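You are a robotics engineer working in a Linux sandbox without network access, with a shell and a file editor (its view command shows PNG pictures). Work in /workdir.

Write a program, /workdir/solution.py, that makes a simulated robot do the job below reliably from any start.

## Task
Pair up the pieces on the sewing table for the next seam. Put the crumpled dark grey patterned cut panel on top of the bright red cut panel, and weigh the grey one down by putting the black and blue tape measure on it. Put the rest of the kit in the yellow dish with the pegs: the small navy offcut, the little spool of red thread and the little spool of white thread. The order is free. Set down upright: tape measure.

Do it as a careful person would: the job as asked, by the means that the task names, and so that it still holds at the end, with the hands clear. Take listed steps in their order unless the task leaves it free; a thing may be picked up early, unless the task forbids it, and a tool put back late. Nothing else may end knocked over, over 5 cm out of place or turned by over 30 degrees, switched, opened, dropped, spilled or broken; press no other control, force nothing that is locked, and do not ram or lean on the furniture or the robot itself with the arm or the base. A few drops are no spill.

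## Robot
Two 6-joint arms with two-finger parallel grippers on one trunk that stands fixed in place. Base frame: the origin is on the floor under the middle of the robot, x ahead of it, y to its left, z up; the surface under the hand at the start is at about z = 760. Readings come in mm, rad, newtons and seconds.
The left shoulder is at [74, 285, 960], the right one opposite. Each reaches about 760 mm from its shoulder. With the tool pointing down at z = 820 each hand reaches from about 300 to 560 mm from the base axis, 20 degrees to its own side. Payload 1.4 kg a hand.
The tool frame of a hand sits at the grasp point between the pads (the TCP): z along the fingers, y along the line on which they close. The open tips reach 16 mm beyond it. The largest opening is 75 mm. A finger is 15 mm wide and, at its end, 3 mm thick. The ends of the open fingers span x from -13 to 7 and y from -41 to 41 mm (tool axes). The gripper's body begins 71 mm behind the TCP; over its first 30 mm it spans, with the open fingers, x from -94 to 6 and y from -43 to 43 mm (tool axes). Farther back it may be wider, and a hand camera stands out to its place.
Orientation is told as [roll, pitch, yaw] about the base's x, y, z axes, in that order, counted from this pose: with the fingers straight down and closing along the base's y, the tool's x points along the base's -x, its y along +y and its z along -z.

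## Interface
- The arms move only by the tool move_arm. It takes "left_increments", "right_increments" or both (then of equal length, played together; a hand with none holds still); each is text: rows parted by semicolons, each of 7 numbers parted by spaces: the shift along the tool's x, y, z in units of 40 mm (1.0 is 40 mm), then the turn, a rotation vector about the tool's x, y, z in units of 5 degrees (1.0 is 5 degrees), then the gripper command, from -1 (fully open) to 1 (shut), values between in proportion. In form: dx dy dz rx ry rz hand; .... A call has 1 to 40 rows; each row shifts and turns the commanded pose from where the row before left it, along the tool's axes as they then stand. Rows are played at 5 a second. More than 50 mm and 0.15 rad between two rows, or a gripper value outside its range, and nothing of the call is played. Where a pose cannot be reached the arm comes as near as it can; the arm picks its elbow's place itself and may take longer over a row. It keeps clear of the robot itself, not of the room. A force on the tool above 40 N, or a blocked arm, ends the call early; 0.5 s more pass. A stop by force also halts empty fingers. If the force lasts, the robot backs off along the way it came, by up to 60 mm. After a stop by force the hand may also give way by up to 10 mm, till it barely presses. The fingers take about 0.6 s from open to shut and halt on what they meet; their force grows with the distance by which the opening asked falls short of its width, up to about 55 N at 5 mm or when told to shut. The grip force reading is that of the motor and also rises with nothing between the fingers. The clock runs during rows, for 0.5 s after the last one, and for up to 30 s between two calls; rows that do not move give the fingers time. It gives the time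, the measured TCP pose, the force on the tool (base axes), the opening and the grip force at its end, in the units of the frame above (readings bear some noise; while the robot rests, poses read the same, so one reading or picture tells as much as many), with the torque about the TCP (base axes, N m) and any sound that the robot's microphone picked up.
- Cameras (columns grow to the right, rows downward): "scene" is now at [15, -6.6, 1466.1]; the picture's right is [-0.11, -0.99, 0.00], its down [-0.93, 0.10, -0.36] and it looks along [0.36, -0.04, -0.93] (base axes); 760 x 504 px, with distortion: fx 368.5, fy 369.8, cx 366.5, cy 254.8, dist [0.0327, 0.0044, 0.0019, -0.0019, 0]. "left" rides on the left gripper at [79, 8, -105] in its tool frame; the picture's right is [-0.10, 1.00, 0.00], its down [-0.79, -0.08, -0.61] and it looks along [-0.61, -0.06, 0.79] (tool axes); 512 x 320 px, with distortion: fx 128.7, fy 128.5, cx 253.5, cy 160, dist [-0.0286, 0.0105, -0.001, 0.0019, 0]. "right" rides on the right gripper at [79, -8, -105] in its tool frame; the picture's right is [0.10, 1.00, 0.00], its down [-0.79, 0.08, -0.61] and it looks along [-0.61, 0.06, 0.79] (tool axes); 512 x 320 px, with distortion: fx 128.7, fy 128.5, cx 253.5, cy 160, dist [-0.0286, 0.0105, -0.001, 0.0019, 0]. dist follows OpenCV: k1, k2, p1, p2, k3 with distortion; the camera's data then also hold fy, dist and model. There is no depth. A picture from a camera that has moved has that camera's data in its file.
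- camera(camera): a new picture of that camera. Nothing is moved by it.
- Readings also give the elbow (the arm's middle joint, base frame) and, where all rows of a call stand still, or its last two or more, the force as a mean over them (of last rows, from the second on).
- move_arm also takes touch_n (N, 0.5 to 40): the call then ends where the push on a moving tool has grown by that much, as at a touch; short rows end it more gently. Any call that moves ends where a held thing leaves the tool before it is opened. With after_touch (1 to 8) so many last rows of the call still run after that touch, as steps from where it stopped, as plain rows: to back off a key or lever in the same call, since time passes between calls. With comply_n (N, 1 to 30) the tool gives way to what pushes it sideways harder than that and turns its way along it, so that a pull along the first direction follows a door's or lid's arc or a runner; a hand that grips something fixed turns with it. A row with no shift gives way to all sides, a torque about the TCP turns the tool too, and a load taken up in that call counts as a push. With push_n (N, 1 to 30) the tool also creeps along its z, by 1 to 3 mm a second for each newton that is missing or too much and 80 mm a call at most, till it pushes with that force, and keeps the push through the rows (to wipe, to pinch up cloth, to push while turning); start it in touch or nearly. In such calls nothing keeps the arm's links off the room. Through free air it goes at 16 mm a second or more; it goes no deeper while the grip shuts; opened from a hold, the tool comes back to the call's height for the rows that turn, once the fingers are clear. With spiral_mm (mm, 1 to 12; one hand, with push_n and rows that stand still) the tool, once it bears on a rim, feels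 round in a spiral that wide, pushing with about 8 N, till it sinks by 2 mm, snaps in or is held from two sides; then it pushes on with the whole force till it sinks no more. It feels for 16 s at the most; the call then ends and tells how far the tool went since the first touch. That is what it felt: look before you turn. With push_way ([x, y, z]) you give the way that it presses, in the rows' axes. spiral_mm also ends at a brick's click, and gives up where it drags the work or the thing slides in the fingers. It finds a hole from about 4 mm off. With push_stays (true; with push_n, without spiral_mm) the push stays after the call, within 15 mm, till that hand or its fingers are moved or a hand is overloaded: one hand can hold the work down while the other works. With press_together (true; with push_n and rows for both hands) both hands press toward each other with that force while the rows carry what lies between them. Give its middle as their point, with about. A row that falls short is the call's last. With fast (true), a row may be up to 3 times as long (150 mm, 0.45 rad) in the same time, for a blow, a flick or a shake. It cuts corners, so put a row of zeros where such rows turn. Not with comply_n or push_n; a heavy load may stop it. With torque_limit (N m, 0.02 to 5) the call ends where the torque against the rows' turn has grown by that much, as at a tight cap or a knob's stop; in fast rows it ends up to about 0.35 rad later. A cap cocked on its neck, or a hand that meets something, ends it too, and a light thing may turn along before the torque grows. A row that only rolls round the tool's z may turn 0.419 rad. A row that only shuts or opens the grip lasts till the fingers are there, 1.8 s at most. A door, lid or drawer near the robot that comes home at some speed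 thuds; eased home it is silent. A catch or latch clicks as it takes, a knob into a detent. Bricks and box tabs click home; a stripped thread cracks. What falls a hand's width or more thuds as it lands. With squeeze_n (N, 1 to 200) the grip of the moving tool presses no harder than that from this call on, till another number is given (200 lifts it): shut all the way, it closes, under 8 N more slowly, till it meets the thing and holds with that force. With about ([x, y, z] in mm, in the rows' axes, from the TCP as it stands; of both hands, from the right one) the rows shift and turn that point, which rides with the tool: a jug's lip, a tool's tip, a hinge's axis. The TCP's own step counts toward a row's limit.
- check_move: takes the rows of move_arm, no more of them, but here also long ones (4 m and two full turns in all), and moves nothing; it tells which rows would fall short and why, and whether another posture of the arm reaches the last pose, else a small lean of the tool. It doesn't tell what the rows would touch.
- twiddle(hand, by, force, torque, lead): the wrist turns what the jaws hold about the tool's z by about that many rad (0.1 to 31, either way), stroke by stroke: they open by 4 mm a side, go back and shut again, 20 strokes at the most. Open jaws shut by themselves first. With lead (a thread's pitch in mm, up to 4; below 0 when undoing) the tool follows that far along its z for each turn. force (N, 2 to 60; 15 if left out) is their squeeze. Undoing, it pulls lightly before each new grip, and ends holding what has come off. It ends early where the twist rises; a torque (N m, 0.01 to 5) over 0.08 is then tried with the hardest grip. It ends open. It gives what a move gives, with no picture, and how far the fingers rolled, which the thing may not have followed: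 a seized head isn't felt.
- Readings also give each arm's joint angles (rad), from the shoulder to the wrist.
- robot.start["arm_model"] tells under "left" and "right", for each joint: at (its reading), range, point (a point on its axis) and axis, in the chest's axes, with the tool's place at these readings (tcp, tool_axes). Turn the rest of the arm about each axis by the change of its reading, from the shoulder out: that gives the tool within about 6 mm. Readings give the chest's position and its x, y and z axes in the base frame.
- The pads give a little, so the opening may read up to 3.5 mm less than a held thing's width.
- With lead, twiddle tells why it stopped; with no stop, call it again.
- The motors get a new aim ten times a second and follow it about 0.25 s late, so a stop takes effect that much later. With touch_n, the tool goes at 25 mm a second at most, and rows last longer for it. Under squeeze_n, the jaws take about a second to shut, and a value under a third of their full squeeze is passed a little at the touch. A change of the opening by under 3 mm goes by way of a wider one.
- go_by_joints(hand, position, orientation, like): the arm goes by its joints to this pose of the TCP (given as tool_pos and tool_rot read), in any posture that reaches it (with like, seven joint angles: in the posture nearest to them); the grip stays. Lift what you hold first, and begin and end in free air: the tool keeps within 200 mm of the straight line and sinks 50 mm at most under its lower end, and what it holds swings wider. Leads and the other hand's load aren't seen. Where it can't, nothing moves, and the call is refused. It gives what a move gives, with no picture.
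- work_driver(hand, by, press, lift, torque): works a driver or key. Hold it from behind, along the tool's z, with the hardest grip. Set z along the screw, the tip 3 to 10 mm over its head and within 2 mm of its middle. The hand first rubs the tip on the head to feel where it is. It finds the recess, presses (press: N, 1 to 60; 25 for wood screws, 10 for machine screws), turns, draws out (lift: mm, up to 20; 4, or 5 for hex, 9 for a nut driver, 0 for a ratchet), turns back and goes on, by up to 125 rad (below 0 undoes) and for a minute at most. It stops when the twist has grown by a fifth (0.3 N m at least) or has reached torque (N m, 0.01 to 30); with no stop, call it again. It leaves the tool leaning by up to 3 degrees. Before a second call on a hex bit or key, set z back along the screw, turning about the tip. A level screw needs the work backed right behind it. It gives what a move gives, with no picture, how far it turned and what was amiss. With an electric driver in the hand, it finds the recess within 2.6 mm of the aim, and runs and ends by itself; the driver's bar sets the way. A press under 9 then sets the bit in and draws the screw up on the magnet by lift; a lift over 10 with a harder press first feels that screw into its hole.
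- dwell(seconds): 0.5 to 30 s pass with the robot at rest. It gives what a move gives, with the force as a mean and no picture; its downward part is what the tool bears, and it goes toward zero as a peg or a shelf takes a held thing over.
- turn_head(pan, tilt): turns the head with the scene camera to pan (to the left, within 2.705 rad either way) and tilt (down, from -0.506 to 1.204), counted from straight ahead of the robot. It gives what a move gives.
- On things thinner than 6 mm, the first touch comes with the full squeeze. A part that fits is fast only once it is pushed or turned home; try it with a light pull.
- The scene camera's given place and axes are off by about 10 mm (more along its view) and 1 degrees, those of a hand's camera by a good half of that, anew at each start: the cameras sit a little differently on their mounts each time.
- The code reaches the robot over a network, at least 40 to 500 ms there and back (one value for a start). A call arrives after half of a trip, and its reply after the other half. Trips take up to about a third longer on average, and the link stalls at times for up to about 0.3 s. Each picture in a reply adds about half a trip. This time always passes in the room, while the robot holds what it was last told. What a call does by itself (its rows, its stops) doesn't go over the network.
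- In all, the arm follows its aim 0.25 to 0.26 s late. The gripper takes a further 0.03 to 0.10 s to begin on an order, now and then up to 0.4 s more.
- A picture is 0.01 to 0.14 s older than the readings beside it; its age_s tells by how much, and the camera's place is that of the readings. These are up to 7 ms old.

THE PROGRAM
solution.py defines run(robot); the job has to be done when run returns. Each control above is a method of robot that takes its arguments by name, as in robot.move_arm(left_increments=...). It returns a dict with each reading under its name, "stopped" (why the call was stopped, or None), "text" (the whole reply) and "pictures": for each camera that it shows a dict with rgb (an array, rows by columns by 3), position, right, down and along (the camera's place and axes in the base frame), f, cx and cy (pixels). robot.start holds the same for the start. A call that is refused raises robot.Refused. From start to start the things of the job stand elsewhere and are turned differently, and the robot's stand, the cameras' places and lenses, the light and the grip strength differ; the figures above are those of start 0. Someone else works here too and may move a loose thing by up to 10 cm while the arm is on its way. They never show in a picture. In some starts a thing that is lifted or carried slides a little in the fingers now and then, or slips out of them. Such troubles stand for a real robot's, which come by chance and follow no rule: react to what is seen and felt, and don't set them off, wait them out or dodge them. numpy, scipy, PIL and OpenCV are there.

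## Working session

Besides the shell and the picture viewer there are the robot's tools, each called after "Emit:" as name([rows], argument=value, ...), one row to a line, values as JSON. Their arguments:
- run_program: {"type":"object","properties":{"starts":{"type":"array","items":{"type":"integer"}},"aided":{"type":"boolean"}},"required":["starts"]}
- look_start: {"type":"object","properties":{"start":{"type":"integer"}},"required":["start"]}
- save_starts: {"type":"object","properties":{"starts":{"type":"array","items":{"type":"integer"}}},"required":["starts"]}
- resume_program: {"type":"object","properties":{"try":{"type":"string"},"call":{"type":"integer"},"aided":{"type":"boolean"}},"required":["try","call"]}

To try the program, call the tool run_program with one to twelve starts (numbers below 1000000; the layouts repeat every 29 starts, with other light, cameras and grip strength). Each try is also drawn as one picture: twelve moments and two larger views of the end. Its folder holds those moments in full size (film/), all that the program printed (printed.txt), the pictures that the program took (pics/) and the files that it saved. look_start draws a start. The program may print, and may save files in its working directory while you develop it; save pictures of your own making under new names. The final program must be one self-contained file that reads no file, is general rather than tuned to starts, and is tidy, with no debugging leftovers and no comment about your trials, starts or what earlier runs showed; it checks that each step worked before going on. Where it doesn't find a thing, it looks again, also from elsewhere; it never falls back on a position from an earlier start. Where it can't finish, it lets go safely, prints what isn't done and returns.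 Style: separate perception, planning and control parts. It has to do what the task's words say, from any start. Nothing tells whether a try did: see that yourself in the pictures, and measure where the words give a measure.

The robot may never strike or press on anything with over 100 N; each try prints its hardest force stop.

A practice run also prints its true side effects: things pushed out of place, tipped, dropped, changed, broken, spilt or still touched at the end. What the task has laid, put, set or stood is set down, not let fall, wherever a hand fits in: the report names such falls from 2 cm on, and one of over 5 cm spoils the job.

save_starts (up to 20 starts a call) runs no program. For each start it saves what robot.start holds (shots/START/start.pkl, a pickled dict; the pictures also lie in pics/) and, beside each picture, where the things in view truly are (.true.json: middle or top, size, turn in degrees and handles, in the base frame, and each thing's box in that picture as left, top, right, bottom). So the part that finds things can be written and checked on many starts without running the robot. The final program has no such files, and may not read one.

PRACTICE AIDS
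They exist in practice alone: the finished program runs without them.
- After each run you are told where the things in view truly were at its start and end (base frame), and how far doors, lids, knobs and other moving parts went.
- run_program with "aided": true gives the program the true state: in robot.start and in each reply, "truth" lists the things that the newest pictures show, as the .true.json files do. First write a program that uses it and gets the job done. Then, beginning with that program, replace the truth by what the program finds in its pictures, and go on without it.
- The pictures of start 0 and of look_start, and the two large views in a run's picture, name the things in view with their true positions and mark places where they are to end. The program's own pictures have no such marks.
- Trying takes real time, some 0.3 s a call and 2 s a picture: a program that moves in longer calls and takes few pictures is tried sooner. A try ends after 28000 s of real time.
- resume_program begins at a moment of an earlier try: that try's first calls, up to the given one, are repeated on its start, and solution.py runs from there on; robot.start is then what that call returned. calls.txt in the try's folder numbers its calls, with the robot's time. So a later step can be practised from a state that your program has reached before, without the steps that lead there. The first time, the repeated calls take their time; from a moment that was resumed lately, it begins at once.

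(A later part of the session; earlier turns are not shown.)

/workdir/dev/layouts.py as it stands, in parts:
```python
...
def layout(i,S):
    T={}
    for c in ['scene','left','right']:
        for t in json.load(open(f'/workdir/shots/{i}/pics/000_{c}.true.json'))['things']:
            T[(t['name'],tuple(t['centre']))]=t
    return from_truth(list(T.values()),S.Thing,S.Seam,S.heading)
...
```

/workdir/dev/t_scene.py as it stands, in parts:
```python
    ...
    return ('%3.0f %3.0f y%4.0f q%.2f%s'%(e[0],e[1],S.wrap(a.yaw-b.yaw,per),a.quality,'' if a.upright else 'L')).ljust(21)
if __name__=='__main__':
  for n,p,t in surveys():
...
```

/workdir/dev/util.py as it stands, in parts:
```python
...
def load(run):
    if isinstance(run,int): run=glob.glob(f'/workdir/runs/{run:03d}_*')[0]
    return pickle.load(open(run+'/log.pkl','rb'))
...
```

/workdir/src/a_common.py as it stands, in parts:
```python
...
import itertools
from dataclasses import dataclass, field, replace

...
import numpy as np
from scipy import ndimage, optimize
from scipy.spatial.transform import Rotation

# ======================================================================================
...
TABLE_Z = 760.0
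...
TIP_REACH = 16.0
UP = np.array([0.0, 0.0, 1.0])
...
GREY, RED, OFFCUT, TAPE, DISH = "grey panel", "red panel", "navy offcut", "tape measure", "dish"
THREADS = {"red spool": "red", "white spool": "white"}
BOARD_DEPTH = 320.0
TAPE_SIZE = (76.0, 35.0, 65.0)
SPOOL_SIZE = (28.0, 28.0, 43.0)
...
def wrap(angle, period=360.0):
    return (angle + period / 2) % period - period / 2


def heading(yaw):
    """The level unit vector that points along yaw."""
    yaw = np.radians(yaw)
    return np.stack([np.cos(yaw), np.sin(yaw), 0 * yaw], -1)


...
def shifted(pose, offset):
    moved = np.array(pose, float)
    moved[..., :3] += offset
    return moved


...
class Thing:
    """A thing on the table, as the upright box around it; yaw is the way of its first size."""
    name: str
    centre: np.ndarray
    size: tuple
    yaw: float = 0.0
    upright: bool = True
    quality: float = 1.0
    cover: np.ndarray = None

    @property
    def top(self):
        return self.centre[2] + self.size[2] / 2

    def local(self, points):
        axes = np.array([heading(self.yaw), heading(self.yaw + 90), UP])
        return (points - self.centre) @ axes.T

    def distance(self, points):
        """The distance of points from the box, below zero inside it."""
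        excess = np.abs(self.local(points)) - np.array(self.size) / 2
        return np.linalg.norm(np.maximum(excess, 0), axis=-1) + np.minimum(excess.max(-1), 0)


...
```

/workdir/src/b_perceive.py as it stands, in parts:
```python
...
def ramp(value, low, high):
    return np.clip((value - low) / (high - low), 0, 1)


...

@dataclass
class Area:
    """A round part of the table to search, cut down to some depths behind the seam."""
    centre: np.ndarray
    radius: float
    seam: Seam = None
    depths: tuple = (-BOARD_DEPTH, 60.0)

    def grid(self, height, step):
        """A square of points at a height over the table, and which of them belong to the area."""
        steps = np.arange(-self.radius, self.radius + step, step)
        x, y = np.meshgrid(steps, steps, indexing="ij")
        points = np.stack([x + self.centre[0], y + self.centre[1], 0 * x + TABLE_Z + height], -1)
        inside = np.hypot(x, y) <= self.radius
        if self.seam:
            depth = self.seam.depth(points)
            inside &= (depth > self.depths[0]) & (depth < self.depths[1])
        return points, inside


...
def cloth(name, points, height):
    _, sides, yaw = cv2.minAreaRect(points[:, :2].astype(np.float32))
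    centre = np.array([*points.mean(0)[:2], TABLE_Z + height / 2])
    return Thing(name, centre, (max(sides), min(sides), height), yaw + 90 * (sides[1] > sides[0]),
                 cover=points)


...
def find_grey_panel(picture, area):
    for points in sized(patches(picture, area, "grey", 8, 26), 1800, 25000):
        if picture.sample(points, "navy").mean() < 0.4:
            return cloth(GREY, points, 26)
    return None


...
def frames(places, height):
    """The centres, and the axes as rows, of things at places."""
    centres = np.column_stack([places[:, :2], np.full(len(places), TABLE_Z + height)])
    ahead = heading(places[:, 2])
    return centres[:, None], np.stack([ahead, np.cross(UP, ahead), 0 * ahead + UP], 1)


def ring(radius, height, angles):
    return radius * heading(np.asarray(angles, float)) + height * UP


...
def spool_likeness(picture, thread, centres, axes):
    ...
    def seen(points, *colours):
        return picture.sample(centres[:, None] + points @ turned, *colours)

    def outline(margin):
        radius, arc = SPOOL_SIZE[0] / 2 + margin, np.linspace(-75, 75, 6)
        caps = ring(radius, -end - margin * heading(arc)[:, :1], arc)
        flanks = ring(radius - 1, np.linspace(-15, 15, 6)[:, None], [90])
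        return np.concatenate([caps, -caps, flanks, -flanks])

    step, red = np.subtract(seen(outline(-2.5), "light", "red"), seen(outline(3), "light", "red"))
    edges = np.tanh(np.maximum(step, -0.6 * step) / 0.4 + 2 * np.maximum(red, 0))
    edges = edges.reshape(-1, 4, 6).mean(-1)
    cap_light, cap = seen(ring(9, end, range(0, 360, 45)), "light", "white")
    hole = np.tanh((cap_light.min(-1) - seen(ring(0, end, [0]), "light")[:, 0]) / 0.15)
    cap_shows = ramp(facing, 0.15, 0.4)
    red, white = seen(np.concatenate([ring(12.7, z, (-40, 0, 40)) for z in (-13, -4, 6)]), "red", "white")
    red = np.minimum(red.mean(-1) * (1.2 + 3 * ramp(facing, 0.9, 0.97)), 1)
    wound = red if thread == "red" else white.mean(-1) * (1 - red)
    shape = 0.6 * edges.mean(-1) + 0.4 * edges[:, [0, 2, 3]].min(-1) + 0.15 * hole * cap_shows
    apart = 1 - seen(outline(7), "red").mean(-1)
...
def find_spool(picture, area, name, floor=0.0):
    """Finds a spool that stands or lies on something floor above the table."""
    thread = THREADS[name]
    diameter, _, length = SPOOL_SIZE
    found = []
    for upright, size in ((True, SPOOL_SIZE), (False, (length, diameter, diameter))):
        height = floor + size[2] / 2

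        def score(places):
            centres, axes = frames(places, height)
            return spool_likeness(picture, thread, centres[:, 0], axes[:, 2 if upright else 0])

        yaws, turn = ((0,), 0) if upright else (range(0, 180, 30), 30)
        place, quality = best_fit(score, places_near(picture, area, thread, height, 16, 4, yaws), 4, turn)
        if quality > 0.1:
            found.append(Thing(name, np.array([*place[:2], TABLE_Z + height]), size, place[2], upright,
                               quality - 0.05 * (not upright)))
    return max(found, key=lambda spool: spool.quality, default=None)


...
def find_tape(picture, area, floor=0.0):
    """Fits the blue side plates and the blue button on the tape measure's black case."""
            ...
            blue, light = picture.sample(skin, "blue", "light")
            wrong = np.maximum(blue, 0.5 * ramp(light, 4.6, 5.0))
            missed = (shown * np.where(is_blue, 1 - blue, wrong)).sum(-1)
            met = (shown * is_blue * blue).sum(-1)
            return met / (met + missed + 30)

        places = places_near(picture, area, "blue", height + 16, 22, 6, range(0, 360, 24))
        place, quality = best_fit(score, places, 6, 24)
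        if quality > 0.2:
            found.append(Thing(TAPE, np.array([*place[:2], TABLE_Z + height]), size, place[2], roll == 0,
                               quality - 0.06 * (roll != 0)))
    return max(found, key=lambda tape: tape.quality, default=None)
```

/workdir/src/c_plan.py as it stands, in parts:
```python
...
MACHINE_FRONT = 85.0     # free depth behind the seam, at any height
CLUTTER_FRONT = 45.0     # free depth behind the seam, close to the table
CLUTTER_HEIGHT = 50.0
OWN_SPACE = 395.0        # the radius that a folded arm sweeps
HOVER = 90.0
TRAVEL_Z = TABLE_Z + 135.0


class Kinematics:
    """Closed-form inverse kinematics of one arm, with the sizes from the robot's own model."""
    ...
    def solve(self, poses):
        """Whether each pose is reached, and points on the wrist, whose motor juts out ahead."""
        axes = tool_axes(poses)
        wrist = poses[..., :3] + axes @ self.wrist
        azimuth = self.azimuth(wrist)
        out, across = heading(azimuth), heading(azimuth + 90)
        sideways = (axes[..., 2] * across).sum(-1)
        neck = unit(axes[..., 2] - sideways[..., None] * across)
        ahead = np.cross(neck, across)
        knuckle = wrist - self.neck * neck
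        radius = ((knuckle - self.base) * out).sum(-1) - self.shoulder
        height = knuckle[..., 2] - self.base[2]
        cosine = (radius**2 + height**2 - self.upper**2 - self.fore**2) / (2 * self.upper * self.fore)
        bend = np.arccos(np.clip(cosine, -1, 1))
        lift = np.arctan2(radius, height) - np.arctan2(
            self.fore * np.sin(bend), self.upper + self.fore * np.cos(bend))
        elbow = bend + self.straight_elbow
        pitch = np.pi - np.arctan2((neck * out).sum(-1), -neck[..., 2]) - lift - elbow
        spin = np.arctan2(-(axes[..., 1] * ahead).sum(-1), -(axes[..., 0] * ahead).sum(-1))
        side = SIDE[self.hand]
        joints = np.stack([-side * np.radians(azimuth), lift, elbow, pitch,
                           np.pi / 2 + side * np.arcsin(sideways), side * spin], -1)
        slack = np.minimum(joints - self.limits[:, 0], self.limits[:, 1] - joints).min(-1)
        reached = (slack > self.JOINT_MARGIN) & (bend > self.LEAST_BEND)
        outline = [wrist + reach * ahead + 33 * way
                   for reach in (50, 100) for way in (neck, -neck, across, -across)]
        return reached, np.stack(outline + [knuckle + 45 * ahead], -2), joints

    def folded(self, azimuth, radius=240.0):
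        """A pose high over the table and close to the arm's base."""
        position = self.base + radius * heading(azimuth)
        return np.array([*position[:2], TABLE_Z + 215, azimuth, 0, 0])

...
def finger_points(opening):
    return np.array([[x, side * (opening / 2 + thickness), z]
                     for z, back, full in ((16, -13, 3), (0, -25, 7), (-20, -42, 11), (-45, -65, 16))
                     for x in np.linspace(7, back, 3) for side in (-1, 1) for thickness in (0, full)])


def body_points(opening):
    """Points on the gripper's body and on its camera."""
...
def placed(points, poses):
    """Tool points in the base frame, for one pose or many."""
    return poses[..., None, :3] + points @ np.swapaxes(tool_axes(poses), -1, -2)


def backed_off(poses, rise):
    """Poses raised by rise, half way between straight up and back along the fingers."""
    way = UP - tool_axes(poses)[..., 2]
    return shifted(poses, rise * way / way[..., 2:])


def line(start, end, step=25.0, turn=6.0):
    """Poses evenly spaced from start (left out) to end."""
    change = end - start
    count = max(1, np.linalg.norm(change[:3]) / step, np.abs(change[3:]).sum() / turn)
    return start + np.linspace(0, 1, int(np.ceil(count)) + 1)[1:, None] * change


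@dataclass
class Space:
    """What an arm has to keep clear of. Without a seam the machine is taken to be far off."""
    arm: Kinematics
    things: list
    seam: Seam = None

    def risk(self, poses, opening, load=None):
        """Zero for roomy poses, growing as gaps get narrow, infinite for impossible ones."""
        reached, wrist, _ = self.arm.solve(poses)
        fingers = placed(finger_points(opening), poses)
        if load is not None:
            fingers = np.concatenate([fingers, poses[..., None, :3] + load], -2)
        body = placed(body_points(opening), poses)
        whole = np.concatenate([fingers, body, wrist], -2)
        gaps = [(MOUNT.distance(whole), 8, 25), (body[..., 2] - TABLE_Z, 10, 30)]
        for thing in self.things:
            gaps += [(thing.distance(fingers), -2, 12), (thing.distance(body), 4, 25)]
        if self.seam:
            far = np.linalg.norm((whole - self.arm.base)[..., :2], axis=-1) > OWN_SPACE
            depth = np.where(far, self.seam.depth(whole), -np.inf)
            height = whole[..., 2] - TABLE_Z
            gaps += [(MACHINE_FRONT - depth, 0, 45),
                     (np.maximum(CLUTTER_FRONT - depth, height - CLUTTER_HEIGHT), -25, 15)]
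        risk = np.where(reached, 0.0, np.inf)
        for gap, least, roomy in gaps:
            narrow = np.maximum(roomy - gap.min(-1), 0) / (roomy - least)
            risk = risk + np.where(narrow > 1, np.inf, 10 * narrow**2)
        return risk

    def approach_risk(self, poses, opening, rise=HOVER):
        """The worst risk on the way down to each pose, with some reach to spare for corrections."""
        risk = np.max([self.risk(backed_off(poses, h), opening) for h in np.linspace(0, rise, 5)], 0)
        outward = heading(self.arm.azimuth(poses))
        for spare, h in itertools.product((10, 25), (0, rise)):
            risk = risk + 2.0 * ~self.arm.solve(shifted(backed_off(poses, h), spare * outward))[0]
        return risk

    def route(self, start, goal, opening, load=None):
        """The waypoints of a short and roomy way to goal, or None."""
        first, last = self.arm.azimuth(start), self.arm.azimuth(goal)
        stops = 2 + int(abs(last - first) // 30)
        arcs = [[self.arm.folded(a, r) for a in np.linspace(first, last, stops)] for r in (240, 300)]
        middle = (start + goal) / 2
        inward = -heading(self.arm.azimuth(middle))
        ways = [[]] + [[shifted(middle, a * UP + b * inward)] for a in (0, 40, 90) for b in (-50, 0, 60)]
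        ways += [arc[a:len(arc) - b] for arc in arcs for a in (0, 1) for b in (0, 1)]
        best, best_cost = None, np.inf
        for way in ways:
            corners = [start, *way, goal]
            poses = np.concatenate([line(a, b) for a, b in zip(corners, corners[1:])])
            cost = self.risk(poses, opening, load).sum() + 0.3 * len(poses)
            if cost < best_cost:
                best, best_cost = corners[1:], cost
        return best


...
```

View /workdir/view/a.png

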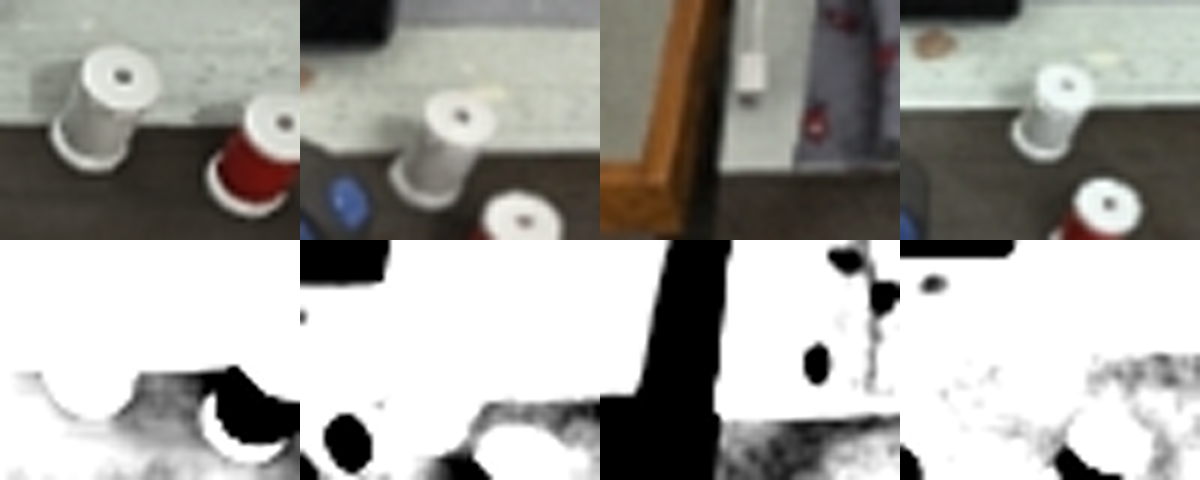

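```bash
cd /workdir && python - <<'E'
s=open('src/a_common.py').read()
s=s.replace('from dataclasses import dataclass, field, replace','from dataclasses import dataclass, replace').replace('from scipy import ndimage, optimize\n','from scipy import ndimage\nfrom scipy.spatial import ConvexHull\n')
s=s.replace('''    """A thing on the table, as the upright box around it; yaw is the way of its first size."""''','''    """A thing on the table, as the upright box around it; yaw is the way of its first size.

    A cloth also has cover: the points of the table on which it was seen.
    """''')
s=s.replace('''

@dataclass
class Seam:''','''
    def margin(self, points):
        """How far points lie inside the thing's outline, seen from above."""
        if self.cover is None:
            return (np.array(self.size[:2]) / 2 - np.abs(self.local(points)[..., :2])).min(-1)
        sides = ConvexHull(self.cover[:, :2]).equations
        return -(points[..., :2] @ sides[:, :2].T + sides[:, 2]).max(-1)

    def moved(self, offset):
        return replace(self, centre=self.centre + offset,
                       cover=None if self.cover is None else self.cover + offset)


@dataclass
class Seam:''')
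s=s.replace('''

MOUNT = ''','''

@dataclass
class Table:
    """What is known of the sewing table: its seam and the things on it, by name."""
    seam: Seam
    things: dict

    def moved(self, offset):
        return Table(Seam(self.seam.normal, self.seam.offset + self.seam.normal @ offset),
                     {name: thing.moved(offset) for name, thing in self.things.items()})


MOUNT = ''')
s=s.replace('''BOARD_DEPTH = 320.0
''','''GOALS = {GREY: RED, TAPE: GREY, OFFCUT: DISH, **dict.fromkeys(THREADS, DISH)}
CLOTHS = (GREY, RED, OFFCUT)

BOARD_DEPTH = 320.0
PEG_TOPS = 14.0
''')
open('src/a_common.py','w').write(s)

s=open('src/b_perceive.py').read()
s=s.replace('''    step, red = np.subtract(seen(outline(-2.5), "light", "red"), seen(outline(3), "light", "red"))
    edges = np.tanh(np.maximum(step, -0.6 * step) / 0.4 + 2 * np.maximum(red, 0))
''','''    step, red, yellow = np.subtract(*[seen(outline(gap), "light", "red", "yellow") for gap in (-2.5, 3)])
    edges = np.tanh(np.maximum(step, -0.6 * step) / 0.4 + 2 * np.maximum(red - yellow, 0))
''').replace('if quality > 0.1:','if quality > 0.45:').replace('if quality > 0.2:','if quality > 0.26:')
s+='''

# ---- The whole table ----


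def find(picture, area, name, floor=0.0):
    if name in THREADS:
        return find_spool(picture, area, name, floor)
    if name == TAPE:
        return find_tape(picture, area, floor)
    if name == GREY:
        return find_grey_panel(picture, replace(area, depths=(-BOARD_DEPTH, 200)))
    return {RED: find_red_panel, OFFCUT: find_offcut, DISH: find_dish}[name](picture, area)


def find_again(picture, seam, thing):
    """Looks for a thing close up, as far round its last place as it may have been moved."""
    floor = thing.top - thing.size[2] - TABLE_Z
    radius = 135 + (thing.size[0] / 2 if thing.name in CLOTHS else 0)
    return find(picture, Area(thing.centre, radius, seam), thing.name, floor)


def find_all(picture, seam):
    """The things that an overview shows. The kit is sought from the red panel on to the right."""
    red = find(picture, Area(seam.normal * seam.offset, 750, seam), RED)
    corner = red.centre if red else seam.normal * seam.offset
    board = Area(corner + 500 * np.cross(seam.normal, UP), 620, seam)
    found = {name: find(picture, board, name) for name in (DISH, OFFCUT, TAPE, *THREADS)}
    found.update({RED: red, GREY: find(picture, Area(corner, 380, seam), GREY)})
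    for name, thread_spool in ((name, found[name]) for name in THREADS):
        if thread_spool and found[DISH] and found[DISH].margin(thread_spool.centre) > -2:
            found[name] = find(picture, Area(thread_spool.centre, 24), name, PEG_TOPS) or thread_spool
    return {name: thing for name, thing in found.items() if thing}
'''
s=s.replace('''    for name, thread_spool in ((name, found[name]) for name in THREADS):
''','''    for name in THREADS:
        spool = found[name]
''').replace('thread_spool','spool').replace('depths: tuple = (-BOARD_DEPTH, 60.0)','depths: tuple = (-BOARD_DEPTH, 50.0)')
open('src/b_perceive.py','w').write(s)

s=open('src/c_plan.py').read()
s=s.replace('''HOVER = 90.0
TRAVEL_Z = TABLE_Z + 135.0
''','''HOVER = 80.0             # the rise over a grasp from which the hand takes its first look
CARRY = 48.0             # the rise at which things are carried
CLASH = 100.0            # the risk from which a pose counts as touching something
DRAPE_LEAD = 44.0        # how far ahead of the fingers the middle of a draped panel comes to lie
DRAPE_SIZE = (170.0, 65.0)


@dataclass(frozen=True)
class Grip:
    """How a thing is held: the openings to take and to leave it, the squeeze, its widths when held."""
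    taking: float
    leaving: float
    squeeze: float
    widths: tuple


GRIPS = {GREY: Grip(42, 42, 200, (0.8, 14)), OFFCUT: Grip(42, 35, 200, (0.8, 14)),
         TAPE: Grip(75, 60, 200, (26, 40)), **dict.fromkeys(THREADS, Grip(60, 42, 25, (21, 32)))}
''')
a=s.index('@dataclass\nclass Space')
s=s[:a]+'''class Space:
    """What an arm has to keep clear of: the robot, the machine and the things that aren't ignored."""

    def __init__(self, arm, table, ignored=()):
        self.arm, self.seam = arm, table.seam
        self.things = [thing for name, thing in table.things.items() if name not in ignored]

    def risk(self, poses, opening, load=None):
        """Zero for roomy poses, growing as gaps get narrow, infinite for those out of reach."""
        reached, wrist = self.arm.solve(poses)
        fingers = placed(finger_points(opening), poses)
        if load is not None:
            fingers = np.concatenate([fingers, poses[..., None, :3] + load], -2)
        body = placed(body_points(opening), poses)
        whole = np.concatenate([fingers, body, wrist], -2)
        far = np.linalg.norm((whole - self.arm.base)[..., :2], axis=-1) > OWN_SPACE
        depth = np.where(far, self.seam.depth(whole), -np.inf)
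        gaps = [(MOUNT.distance(whole), 8, 25), (body[..., 2] - TABLE_Z, 10, 30),
                (MACHINE_FRONT - depth, 0, 45),
                (np.maximum(CLUTTER_FRONT - depth, whole[..., 2] - TABLE_Z - CLUTTER_HEIGHT), -30, 15)]
        for thing in self.things:
            gaps += [(thing.distance(fingers), -2, 14), (thing.distance(body), 4, 25)]
        risk = np.where(reached, 0.0, np.inf)
        for gap, least, roomy in gaps:
            narrow = np.maximum(roomy - gap.min(-1), 0) / (roomy - least)
            risk = risk + np.where(narrow > 1, CLASH * narrow, 10 * narrow**2)
        return risk

    def cost(self, poses, opening, rise):
        """What speaks against coming down to each pose: risk, little reach to spare, a twisted wrist."""
        cost = np.full(len(poses), np.inf)
        reached = self.arm.solve(poses)[0]
        if not reached.any():
            return cost
        poses = poses[reached]
        azimuth = self.arm.azimuth(poses)
        risk = np.max([self.risk(backed_off(poses, h), opening) for h in np.linspace(0, rise, 4)], 0)
        for spare, h in itertools.product((10, 25), (0, rise)):
            risk += 2.0 * ~self.arm.solve(shifted(backed_off(poses, h), spare * heading(azimuth)))[0]
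        twist = np.abs(poses[:, 3] - azimuth) / 60 + np.abs(poses[:, 4] - 12) / 15 + np.abs(poses[:, 5]) / 4
        cost[reached] = np.where(risk < CLASH, risk + twist, np.inf)
        return cost

    def route(self, start, goal, opening, load=None):
        """The waypoints of a short and roomy way to goal, or None."""
        first, last = self.arm.azimuth(start), self.arm.azimuth(goal)
        stops = 2 + int(abs(last - first) // 30)
        middle = (start + goal) / 2
        inward = -heading(self.arm.azimuth(middle))
        ways = [[]] + [[shifted(start, rise * UP), shifted(middle, rise * UP + aside * inward),
                        shifted(goal, rise * UP)]
                       for rise in (0, 20, 40, 70) for aside in (-100, -50, 0, 50, 100)]
        for radius, a, b in itertools.product((240, 300), (0, 1), (0, 1)):
            ways.append([self.arm.folded(azimuth, radius)
                         for azimuth in np.linspace(first, last, stops)[a:stops - b]])
        allowed = max(CLASH, *(self.risk(np.array([start, goal]), opening, load) + 20))
        best, best_cost = None, np.inf
        for way in ways:
            corners = [start, *way, goal]
            poses = np.concatenate([line(a, b, 15) for a, b in zip(corners, corners[1:])])
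            risk = self.risk(poses, opening, load)
            cost = risk.sum() + 0.2 * len(poses) + (0 if load is None else 0.1 * poses[:, 2].max())
            if risk.max() < allowed and cost < best_cost:
                best, best_cost = corners[1:], cost
        return best


def load_points(thing, grasp):
    """Points round the foot of a held thing, from the TCP, with room for sag and sway."""
    if thing.name in CLOTHS:
        return ring(30, -32, range(0, 360, 45))
    drop = grasp[2] - (thing.top - thing.size[2]) + 5
    return np.concatenate([ring(thing.size[0] / 2 + margin, -drop, range(0, 360, 20)) for margin in (-12, 8)])


def pose_grid(arm, spots, yaws, leans, rolls=(0,)):
    """All poses at the spots with these angles, and the index of the spot of each."""
    rows = np.array([[index, *spot, *angles] for (index, spot), angles
                     in itertools.product(enumerate(spots), itertools.product(yaws, leans, rolls))], float)
    poses, azimuth = rows[:, 1:], arm.azimuth(rows[:, 1:])
    poses[:, 3] = azimuth + wrap(poses[:, 3] - azimuth)
    return poses, rows[:, 0].astype(int)


def at_height(points, height):
    return points * [1, 1, 0] + (TABLE_Z + height) * UP


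# ---- Ways to take hold of each kind of thing: poses, and a cost for each ----

LEANS = range(0, 56, 5)
ANY_YAW = range(0, 360, 15)


def panel_grasps(arm, panel, table):
    """Pinches on the panel's middle line near one end; an end with no cloth under it is better."""
    options = []
    for yaw in (panel.yaw, panel.yaw + 180):
        along = panel.cover @ heading(yaw)
        inset = min(33, panel.size[0] / 2)
        spot = panel.cover[np.abs(along - np.percentile(along, 1) - inset) < 10].mean(0)
        poses, _ = pose_grid(arm, [at_height(spot, TIP_REACH)], yaw + np.arange(-90, 91, 15), LEANS)
        on_red = table.things[RED].margin(spot) > -15
        options.append((poses, np.abs(wrap(poses[:, 3] - yaw)) / 5 + 25 * on_red))
    return [np.concatenate(part) for part in zip(*options)]


def offcut_grasps(arm, offcut, table):
    poses, _ = pose_grid(arm, [at_height(offcut.centre, TIP_REACH)], offcut.yaw + np.array(ANY_YAW), LEANS)
    return poses, np.abs(wrap(poses[:, 3] - offcut.yaw, 90)) / 15 + poses[:, 4] / 10


def tape_grasps(arm, tape, table):
    yaws = [tape.yaw + half + skew for half in (0, 180) for skew in (-12, 0, 12)]
    spots = [tape.centre + along * heading(tape.yaw) for along in (0, -12, 12)]
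    poses, index = pose_grid(arm, spots, yaws, range(-20, 51, 5), (-20, -10, 0, 10, 20))
    return poses, np.abs(wrap(poses[:, 3] - tape.yaw, 180)) / 4 + 8 * (index > 0)


def spool_grasps(arm, spool, table):
    """A leaning hand aims low and short, so that its fingers cross the spool's middle."""
    if not spool.upright:
        yaws = [spool.yaw + half + skew for half in (0, 180) for skew in (-20, 0, 20)]
        poses, _ = pose_grid(arm, [spool.centre + 6 * UP], yaws, LEANS, (-12, 0, 12))
        return poses, np.abs(wrap(poses[:, 3] - spool.yaw, 180)) / 6
    poses, index = pose_grid(arm, [spool.centre + 8 * UP] * 3, ANY_YAW, LEANS[2:])
    leans = poses[:, 4:5]
    poses[:, :3] -= 0.11 * leans * UP + (0.15 * leans + 8 * index[:, None]) * heading(poses[:, 3])
    return poses, 9.0 * index


# ---- Ways to set each kind of thing down ----


def drape_path(release):
    """From where the panel hangs free, down and backward to where it is let go."""
    ahead = heading(release[..., 3])
    return [shifted(release, forward * ahead + rise * UP) for forward, rise in ((70, 135), (62, 75), (0, 0))]


def panel_releases(arm, panel, table):
    """Drapes that leave the panel over the middle of the red one."""
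    red = table.things[RED]
    middles = [red.centre + (x, y, 0) for x in (-30, -15, 0, 15, 30) for y in (-20, 0, 20)]
    poses, _ = pose_grid(arm, at_height(np.array(middles), 35), ANY_YAW, (5, 15, 25))
    shares = np.array(list(itertools.product(np.linspace(-0.45, 0.45, 7), (-0.4, 0, 0.4), [0])))
    centres, axes = frames(poses[:, [0, 1, 3]], 0)
    outside = ramp(red.margin(centres + shares * (*DRAPE_SIZE, 0) @ axes), 5, -15).mean(-1)
    cost = 25 * outside + np.linalg.norm(poses[:, :2] - red.centre[:2], axis=1) / 8
    poses[:, :3] -= DRAPE_LEAD * heading(poses[:, 3])
    space = Space(arm, table, CLOTHS)
    risk = np.max([space.risk(stage, 0) for stage in drape_path(poses)[:-1]], 0)
    return poses, cost + np.where(risk < CLASH, risk, np.inf)


def tape_releases(arm, tape, table):
    """Places well inside both panels."""
    grey, red = table.things[GREY], table.things[RED]
    spots = np.array([grey.centre + along * heading(grey.yaw) + aside * heading(grey.yaw + 90)
                      for along in (-40, -20, 0, 20, 40) for aside in (-12, 0, 12)])
    margin = np.minimum(grey.margin(spots), red.margin(spots) + 10)
    cost = 20 * ramp(margin, 32, 0) + np.linalg.norm(spots - grey.centre, axis=1) / 12
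    poses, index = pose_grid(arm, at_height(spots, TAPE_SIZE[2] / 2 + 8), ANY_YAW, range(-20, 51, 5))
    return poses, cost[index]


def dish_spots(dish, offsets):
    return dish.centre + np.array(offsets) @ np.array([heading(dish.yaw), heading(dish.yaw + 90)])


def offcut_releases(arm, offcut, table):
    """Toward one end of the dish, with the fingers opening along it."""
    dish = table.things[DISH]
    spots = at_height(dish_spots(dish, [(-10, 0), (10, 0)]), 39)
    poses, _ = pose_grid(arm, spots, dish.yaw + np.array(ANY_YAW), LEANS)
    return poses, np.abs(wrap(poses[:, 3] - dish.yaw - 90, 180)) / 15 + poses[:, 4] / 10


def spool_releases(arm, spool, table):
    """Over the gaps between the pegs, clear of the other spool and, if it can be, of the offcut."""
    dish = table.things[DISH]
    spots = dish_spots(dish, list(itertools.product((-22, 0, 22), (-13, 13))))
    cost = np.zeros(len(spots))
    for name, other in table.things.items():
        if name != spool.name and GOALS.get(name) == DISH:
            gap = np.linalg.norm((spots - other.centre)[:, :2], axis=1)
            cost += (2 if name == OFFCUT else 40) * ramp(gap, 48, 20)
    spots = at_height(spots, PEG_TOPS + spool.size[2] / 2 + 6)
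    poses, index = pose_grid(arm, spots, dish.yaw + np.array(ANY_YAW), LEANS)
    return poses, cost[index] + (not spool.upright) * np.abs(wrap(poses[:, 3] - dish.yaw, 180)) / 30


WAYS = {GREY: (panel_grasps, panel_releases), TAPE: (tape_grasps, tape_releases),
        OFFCUT: (offcut_grasps, offcut_releases), **dict.fromkeys(THREADS, (spool_grasps, spool_releases))}


@dataclass
class Plan:
    hand: str
    grasp: np.ndarray
    release: np.ndarray
    cost: float


def plan_move(arm, name, table, like=None, held=False):
    """The best way for one arm to bring a thing to its goal, or None.

    With like, an earlier plan, it keeps close to that; once the thing is held, to its very grasp.
    A rigid thing is set down at the lean at which it was taken, so that it stands as before.
    """
    thing, grip = table.things[name], GRIPS[name]
    find_grasps, find_releases = WAYS[name]
    if held:
        grasps, grasp_costs = like.grasp[None], np.zeros(1)
    else:
        grasps, grasp_costs = find_grasps(arm, thing, table)
        grasp_costs = grasp_costs + Space(arm, table, (name, *CLOTHS)).cost(grasps, grip.taking, HOVER)
    releases, release_costs = find_releases(arm, thing, table)
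    space = Space(arm, table, (name, GOALS[name], *CLOTHS))
    release_costs = release_costs + space.cost(releases, grip.leaving, HOVER)
    if like:
        grasp_costs += np.abs(grasps - like.grasp)[:, 3:].sum(1) / 4
        release_costs += np.abs(releases - like.release).sum(1) / 40
    costs = grasp_costs[:, None] + release_costs
    if name not in CLOTHS:
        costs[grasps[:, 4, None] != releases[:, 4]] = np.inf
    i, j = np.unravel_index(costs.argmin(), costs.shape)
    return Plan(arm.hand, grasps[i], releases[j], costs[i, j]) if np.isfinite(costs[i, j]) else None


def is_in_place(name, table):
    """Whether a thing is seen where the job wants it."""
    thing, goal = table.things.get(name), table.things.get(GOALS[name])
    if not (thing and goal):
        return False
    if name == GREY:
        return goal.margin(thing.centre) > 0 and (goal.margin(thing.cover) > -8).mean() > 0.7
    if name == TAPE:
        return thing.upright and goal.margin(thing.centre) > 8
    if name == OFFCUT:
        return goal.margin(thing.centre) > 10 and (goal.margin(thing.cover) > -12).mean() > 0.85
    return goal.margin(thing.centre) > 0
'''
s=s.replace('return reached, np.stack(outline + [knuckle + 45 * ahead], -2), joints','return reached, np.stack(outline + [knuckle + 45 * ahead], -2)')
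open('src/c_plan.py','w').write(s)
E
cat > dev/t_plan.py <<'E'
from dev.util import *
import dev.S as S,time
from dev.layouts import layout
from dataclasses import replace
def table(i):
    T,seam=layout(i,S);nm={'dish':S.DISH,'tape':S.TAPE,'offcut':S.OFFCUT,'red':S.RED,'grey':S.GREY};out={}
    for k,t in T.items():
        t=replace(t,name=nm.get(k,k))
        if k=='grey': t=replace(t.moved(12*S.heading(t.yaw+90)),size=(160,70,26))
        if k=='tape': t=replace(t,size=S.TAPE_SIZE)
        if k in('offcut','red','grey'):
            t.cover=np.array([t.centre+a*S.heading(t.yaw)+b*S.heading(t.yaw+90) for a in np.linspace(-.5,.5,25)*t.size[0] for b in np.linspace(-.5,.5,25)*t.size[1]])
            if k=='red': t=S.cloth(S.RED,t.cover[t.cover[:,0]>196],34)
        out[t.name]=t
    return S.Table(seam,out)
def laid(p):
    c=p.release[:3]+44*S.heading(p.release[3]);y=p.release[3]
    return S.cloth(S.GREY,np.array([c+a*S.heading(y)+b*S.heading(y+90) for a in np.linspace(-85,85,25) for b in np.linspace(-32,32,15)]),26)
st=pickle.load(open('shots/0/start.pkl','rb'));K={h:S.Kinematics(st,h) for h in S.SIDE}
if __name__=='__main__':
  for i in map(int,sys.argv[1:]) if sys.argv[1:] else range(29):
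    T=table(i);print(str(i).ljust(2),end=' ');t0=time.time()
    for n in S.GOALS:
        if n not in T.things: print('| ?',end='');continue
        P=[p for p in (S.plan_move(k,n,T) for k in K.values()) if p]
        if not P: print('| NONE',n,end='');continue
        p=min(P,key=lambda p:p.cost);k=K[p.hand]
        r1=S.Space(k,T,[n]).route(k.parked,S.backed_off(p.grasp,80),60)
        r2=S.Space(k,T,[n,S.GOALS[n]]).route(S.backed_off(p.grasp,48),S.backed_off(p.release,48),30,S.load_points(T.things[n],p.grasp)) if n!=S.GREY else [p.grasp]
        print('|',p.hand[0],'%d,%d,%d>%d c%d'%(*p.grasp[3:],p.release[3],p.cost),'' if r1 else 'NOR1','z%d'%max(x[2] for x in r2) if r2 else 'NOR2',end=' ')
        if n==S.GREY: T.things[n]=laid(p)
        else: T.things[n]=replace(T.things[n].moved((p.release[:3]-T.things[n].centre)*[1,1,0]+[0,0,12]),yaw=p.release[3])
        if i in(17,21) and n in(S.GREY,S.TAPE): print(T.things[n].centre[:2],end='')
    print(round(time.time()-t0))
E
python -m dev.t_plan
```

```text
0  | l 0,40,0>-60 c6  z776 | r 39,15,0>60 c0  z848 | r 90,0,0>0 c2  z847 | r 14,20,0>-45 c2  z849 | r -14,10,0>-60 c2  z869 5
1  | l 0,40,0>-45 c6  z776 | r 101,10,0>59 c3  z848 | r 0,0,0>0 c2  z847 | r 44,25,0>45 c4  z849 | r 0,30,0>60 c5  z849 5
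2  | l 0,40,0>-45 c6  z776 | r 87,10,0>59 c1  z848 | r 0,0,0>0 c2  z847 | r 15,30,0>-14 c3  z849 | r -30,10,0>-44 c3  z849 5
3  | l 0,40,0>-45 c6  z776 | r 78,10,0>45 c1  z848 | r 0,0,0>0 c2  z847 | r 0,10,0>-14 c1  z849 | r 0,25,0>44 c5  z849 4
4  | l 0,40,0>-45 c6  z776 | r 16,10,0>59 c0  z848 | r 0,0,0>0 c2  z847 | r -15,15,0>-30 c1  z849 | r -44,10,0>-45 c2  z869 4
5  | l 0,40,0>-30 c5  z776 | r 7,25,0>59 c2  z848 | r 0,0,0>0 c2  z847 | r 0,20,0>14 c2  z849 | r -14,15,0>-29 c3  z849 4
6  | l 0,40,0>-60 c6  z776 | r -82,15,0>60 c1  z848 | r 90,0,0>0 c2  z847 | r -30,20,0>-44 c2  z849 | r -15,15,0>-60 c3  z869 5
7  | l 0,40,0>-45 c6  z776 | r 63,15,0>59 c1  z848 | r 0,0,0>0 c2  z847 | r -14,25,0>-30 c2  z849 | r -45,10,0>-45 c2  z849 5
8  | l 0,40,0>-45 c6  z776 | r -87,10,10>59 c4  z848 | r 0,0,0>0 c2  z847 | r -15,25,0>-29 c2  z849 | r -29,15,0>-44 c3  z869 5
9  | l 0,40,0>-44 c6  z776 | r 53,15,0>30 c1  z848 | r 0,0,0>0 c1  z847 | r 0,15,0>-15 c1  z849 | r 0,30,0>-45 c5  z849 4
10 | l 0,40,0>-29 c5  z776 | r -14,25,0>45 c5  z848 | r 0,0,0>0 c2  z847 | r 15,30,0>14 c3  z849 | r -15,25,0>-45 c5  z849 4
11 | l 0,40,0>-45 c6  z776 | r -8,20,0>60 c1  z848 | r 0,0,0>0 c2  z847 | r 0,30,0>0 c3  z849 | r -14,15,0>-59 c3  z869 4
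12 | l 0,40,0>-59 c6  z776 | r -3,20,0>60 c1  z848 | r 90,0,0>0 c2  z847 | r 14,10,0>-29 c1  z849 | r 0,25,0>-75 c6  z869 5
13 | l 0,40,0>-45 c6  z776 | r 96,10,-20>59 c6  z848 | r 0,0,0>0 c2  z847 | r 75,10,0>-30 c2  z849 | r -14,15,0>30 c3  z849 5
14 | l 0,40,0>-45 c6  z776 | r 48,10,0>59 c0  z848 | r 0,0,0>0 c2  z847 | r -14,25,0>-15 c2  z849 | r -30,15,0>-45 c3  z869 4
15 | l 0,40,0>-60 c6  z776 | r 74,15,-10>60 c3  z848 | r 90,0,0>0 c2  z847 | r 15,10,0>-29 c1  z849 | r -15,20,0>-60 c4  z869 5
16 | l 0,40,0>-29 c5  z776 | r -60,25,0>45 c2  z848 | r 0,0,0>0 c2  z847 | r 0,30,0>-15 c3  z849 | r -74,10,0>30 c3  z869 5
17 | l 60,15,0>-90 c6  z776 [245.3 256. ]| l -76,10,0>-75 c4  z848 [245.3 256. ]| r 44,10,0>29 c4  z847 | r 45,30,0>30 c3  z849 | r 15,30,0>0 c4  z849 4
18 | l 0,40,0>-45 c6  z776 | r 62,10,0>59 c1  z848 | r 0,0,0>0 c2  z847 | r 0,20,0>-15 c2  z849 | r 0,25,0>-44 c4  z869 5
19 | l 0,40,0>-45 c6  z776 | r 75,10,0>45 c1  z848 | r 0,0,0>0 c2  z847 | r 45,25,0>-15 c4  z849 | r -30,20,0>-45 c3  z869 4
20 | l 0,40,0>-29 c6  z776 | r 33,15,0>45 c0  z848 | r 0,0,0>0 c2  z847 | r 0,25,0>0 c3  z849 | r -15,10,0>-60 c3  z849 4
21 | l 30,15,0>-90 c10  z776 [232.4 291. ]| l -33,10,0>-90 c2  z848 [232.4 291. ]| r 45,10,0>44 c4  z847 | l -30,40,0>-30 c4  z849 | r 29,45,0>-15 c32  z849 4
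22 | l 0,40,0>-45 c6  z776 | l -48,45,0>-60 c5  z848 | r 0,0,0>0 c2  z847 | r 0,30,0>59 c4  z869 | r 0,10,0>-14 c2  z849 5
23 | l 0,40,0>-59 c6  z776 | r -44,10,0>60 c1  z848 | r 90,0,0>0 c2  z847 | r -14,30,0>-60 c3  z849 | r -44,10,0>-90 c3  z849 5
24 | l 0,40,0>-45 c6  z776 | r 91,10,0>59 c1  z848 | r 0,0,0>0 c2  z847 | r -14,10,0>-30 c1  z849 | r -44,10,0>30 c3  z869 5
25 | l 0,40,0>-29 c6  z776 | r 64,25,0>59 c2  z848 | r 89,0,0>0 c2  z847 | r 15,10,0>15 c1  z849 | r -15,10,0>-30 c2  z849 4
26 | l 0,40,0>-45 c6  z776 | r 4,10,0>59 c0  z848 | r 0,0,0>0 c2  z847 | r 0,30,0>-15 c3  z849 | r -29,10,0>-45 c3  z849 4
27 | l 0,40,0>-29 c6  z776 | r 75,15,0>45 c1  z848 | r 0,0,0>0 c2  z847 | r 0,15,0>-30 c1  z849 | r -15,10,0>30 c3  z849 4
28 | l 0,40,0>-60 c6  z776 | r 65,15,0>60 c0  z848 | r 90,0,0>0 c2  z847 | r 0,25,0>60 c3  z849 | r -14,10,0>59 c3  z849 4
```

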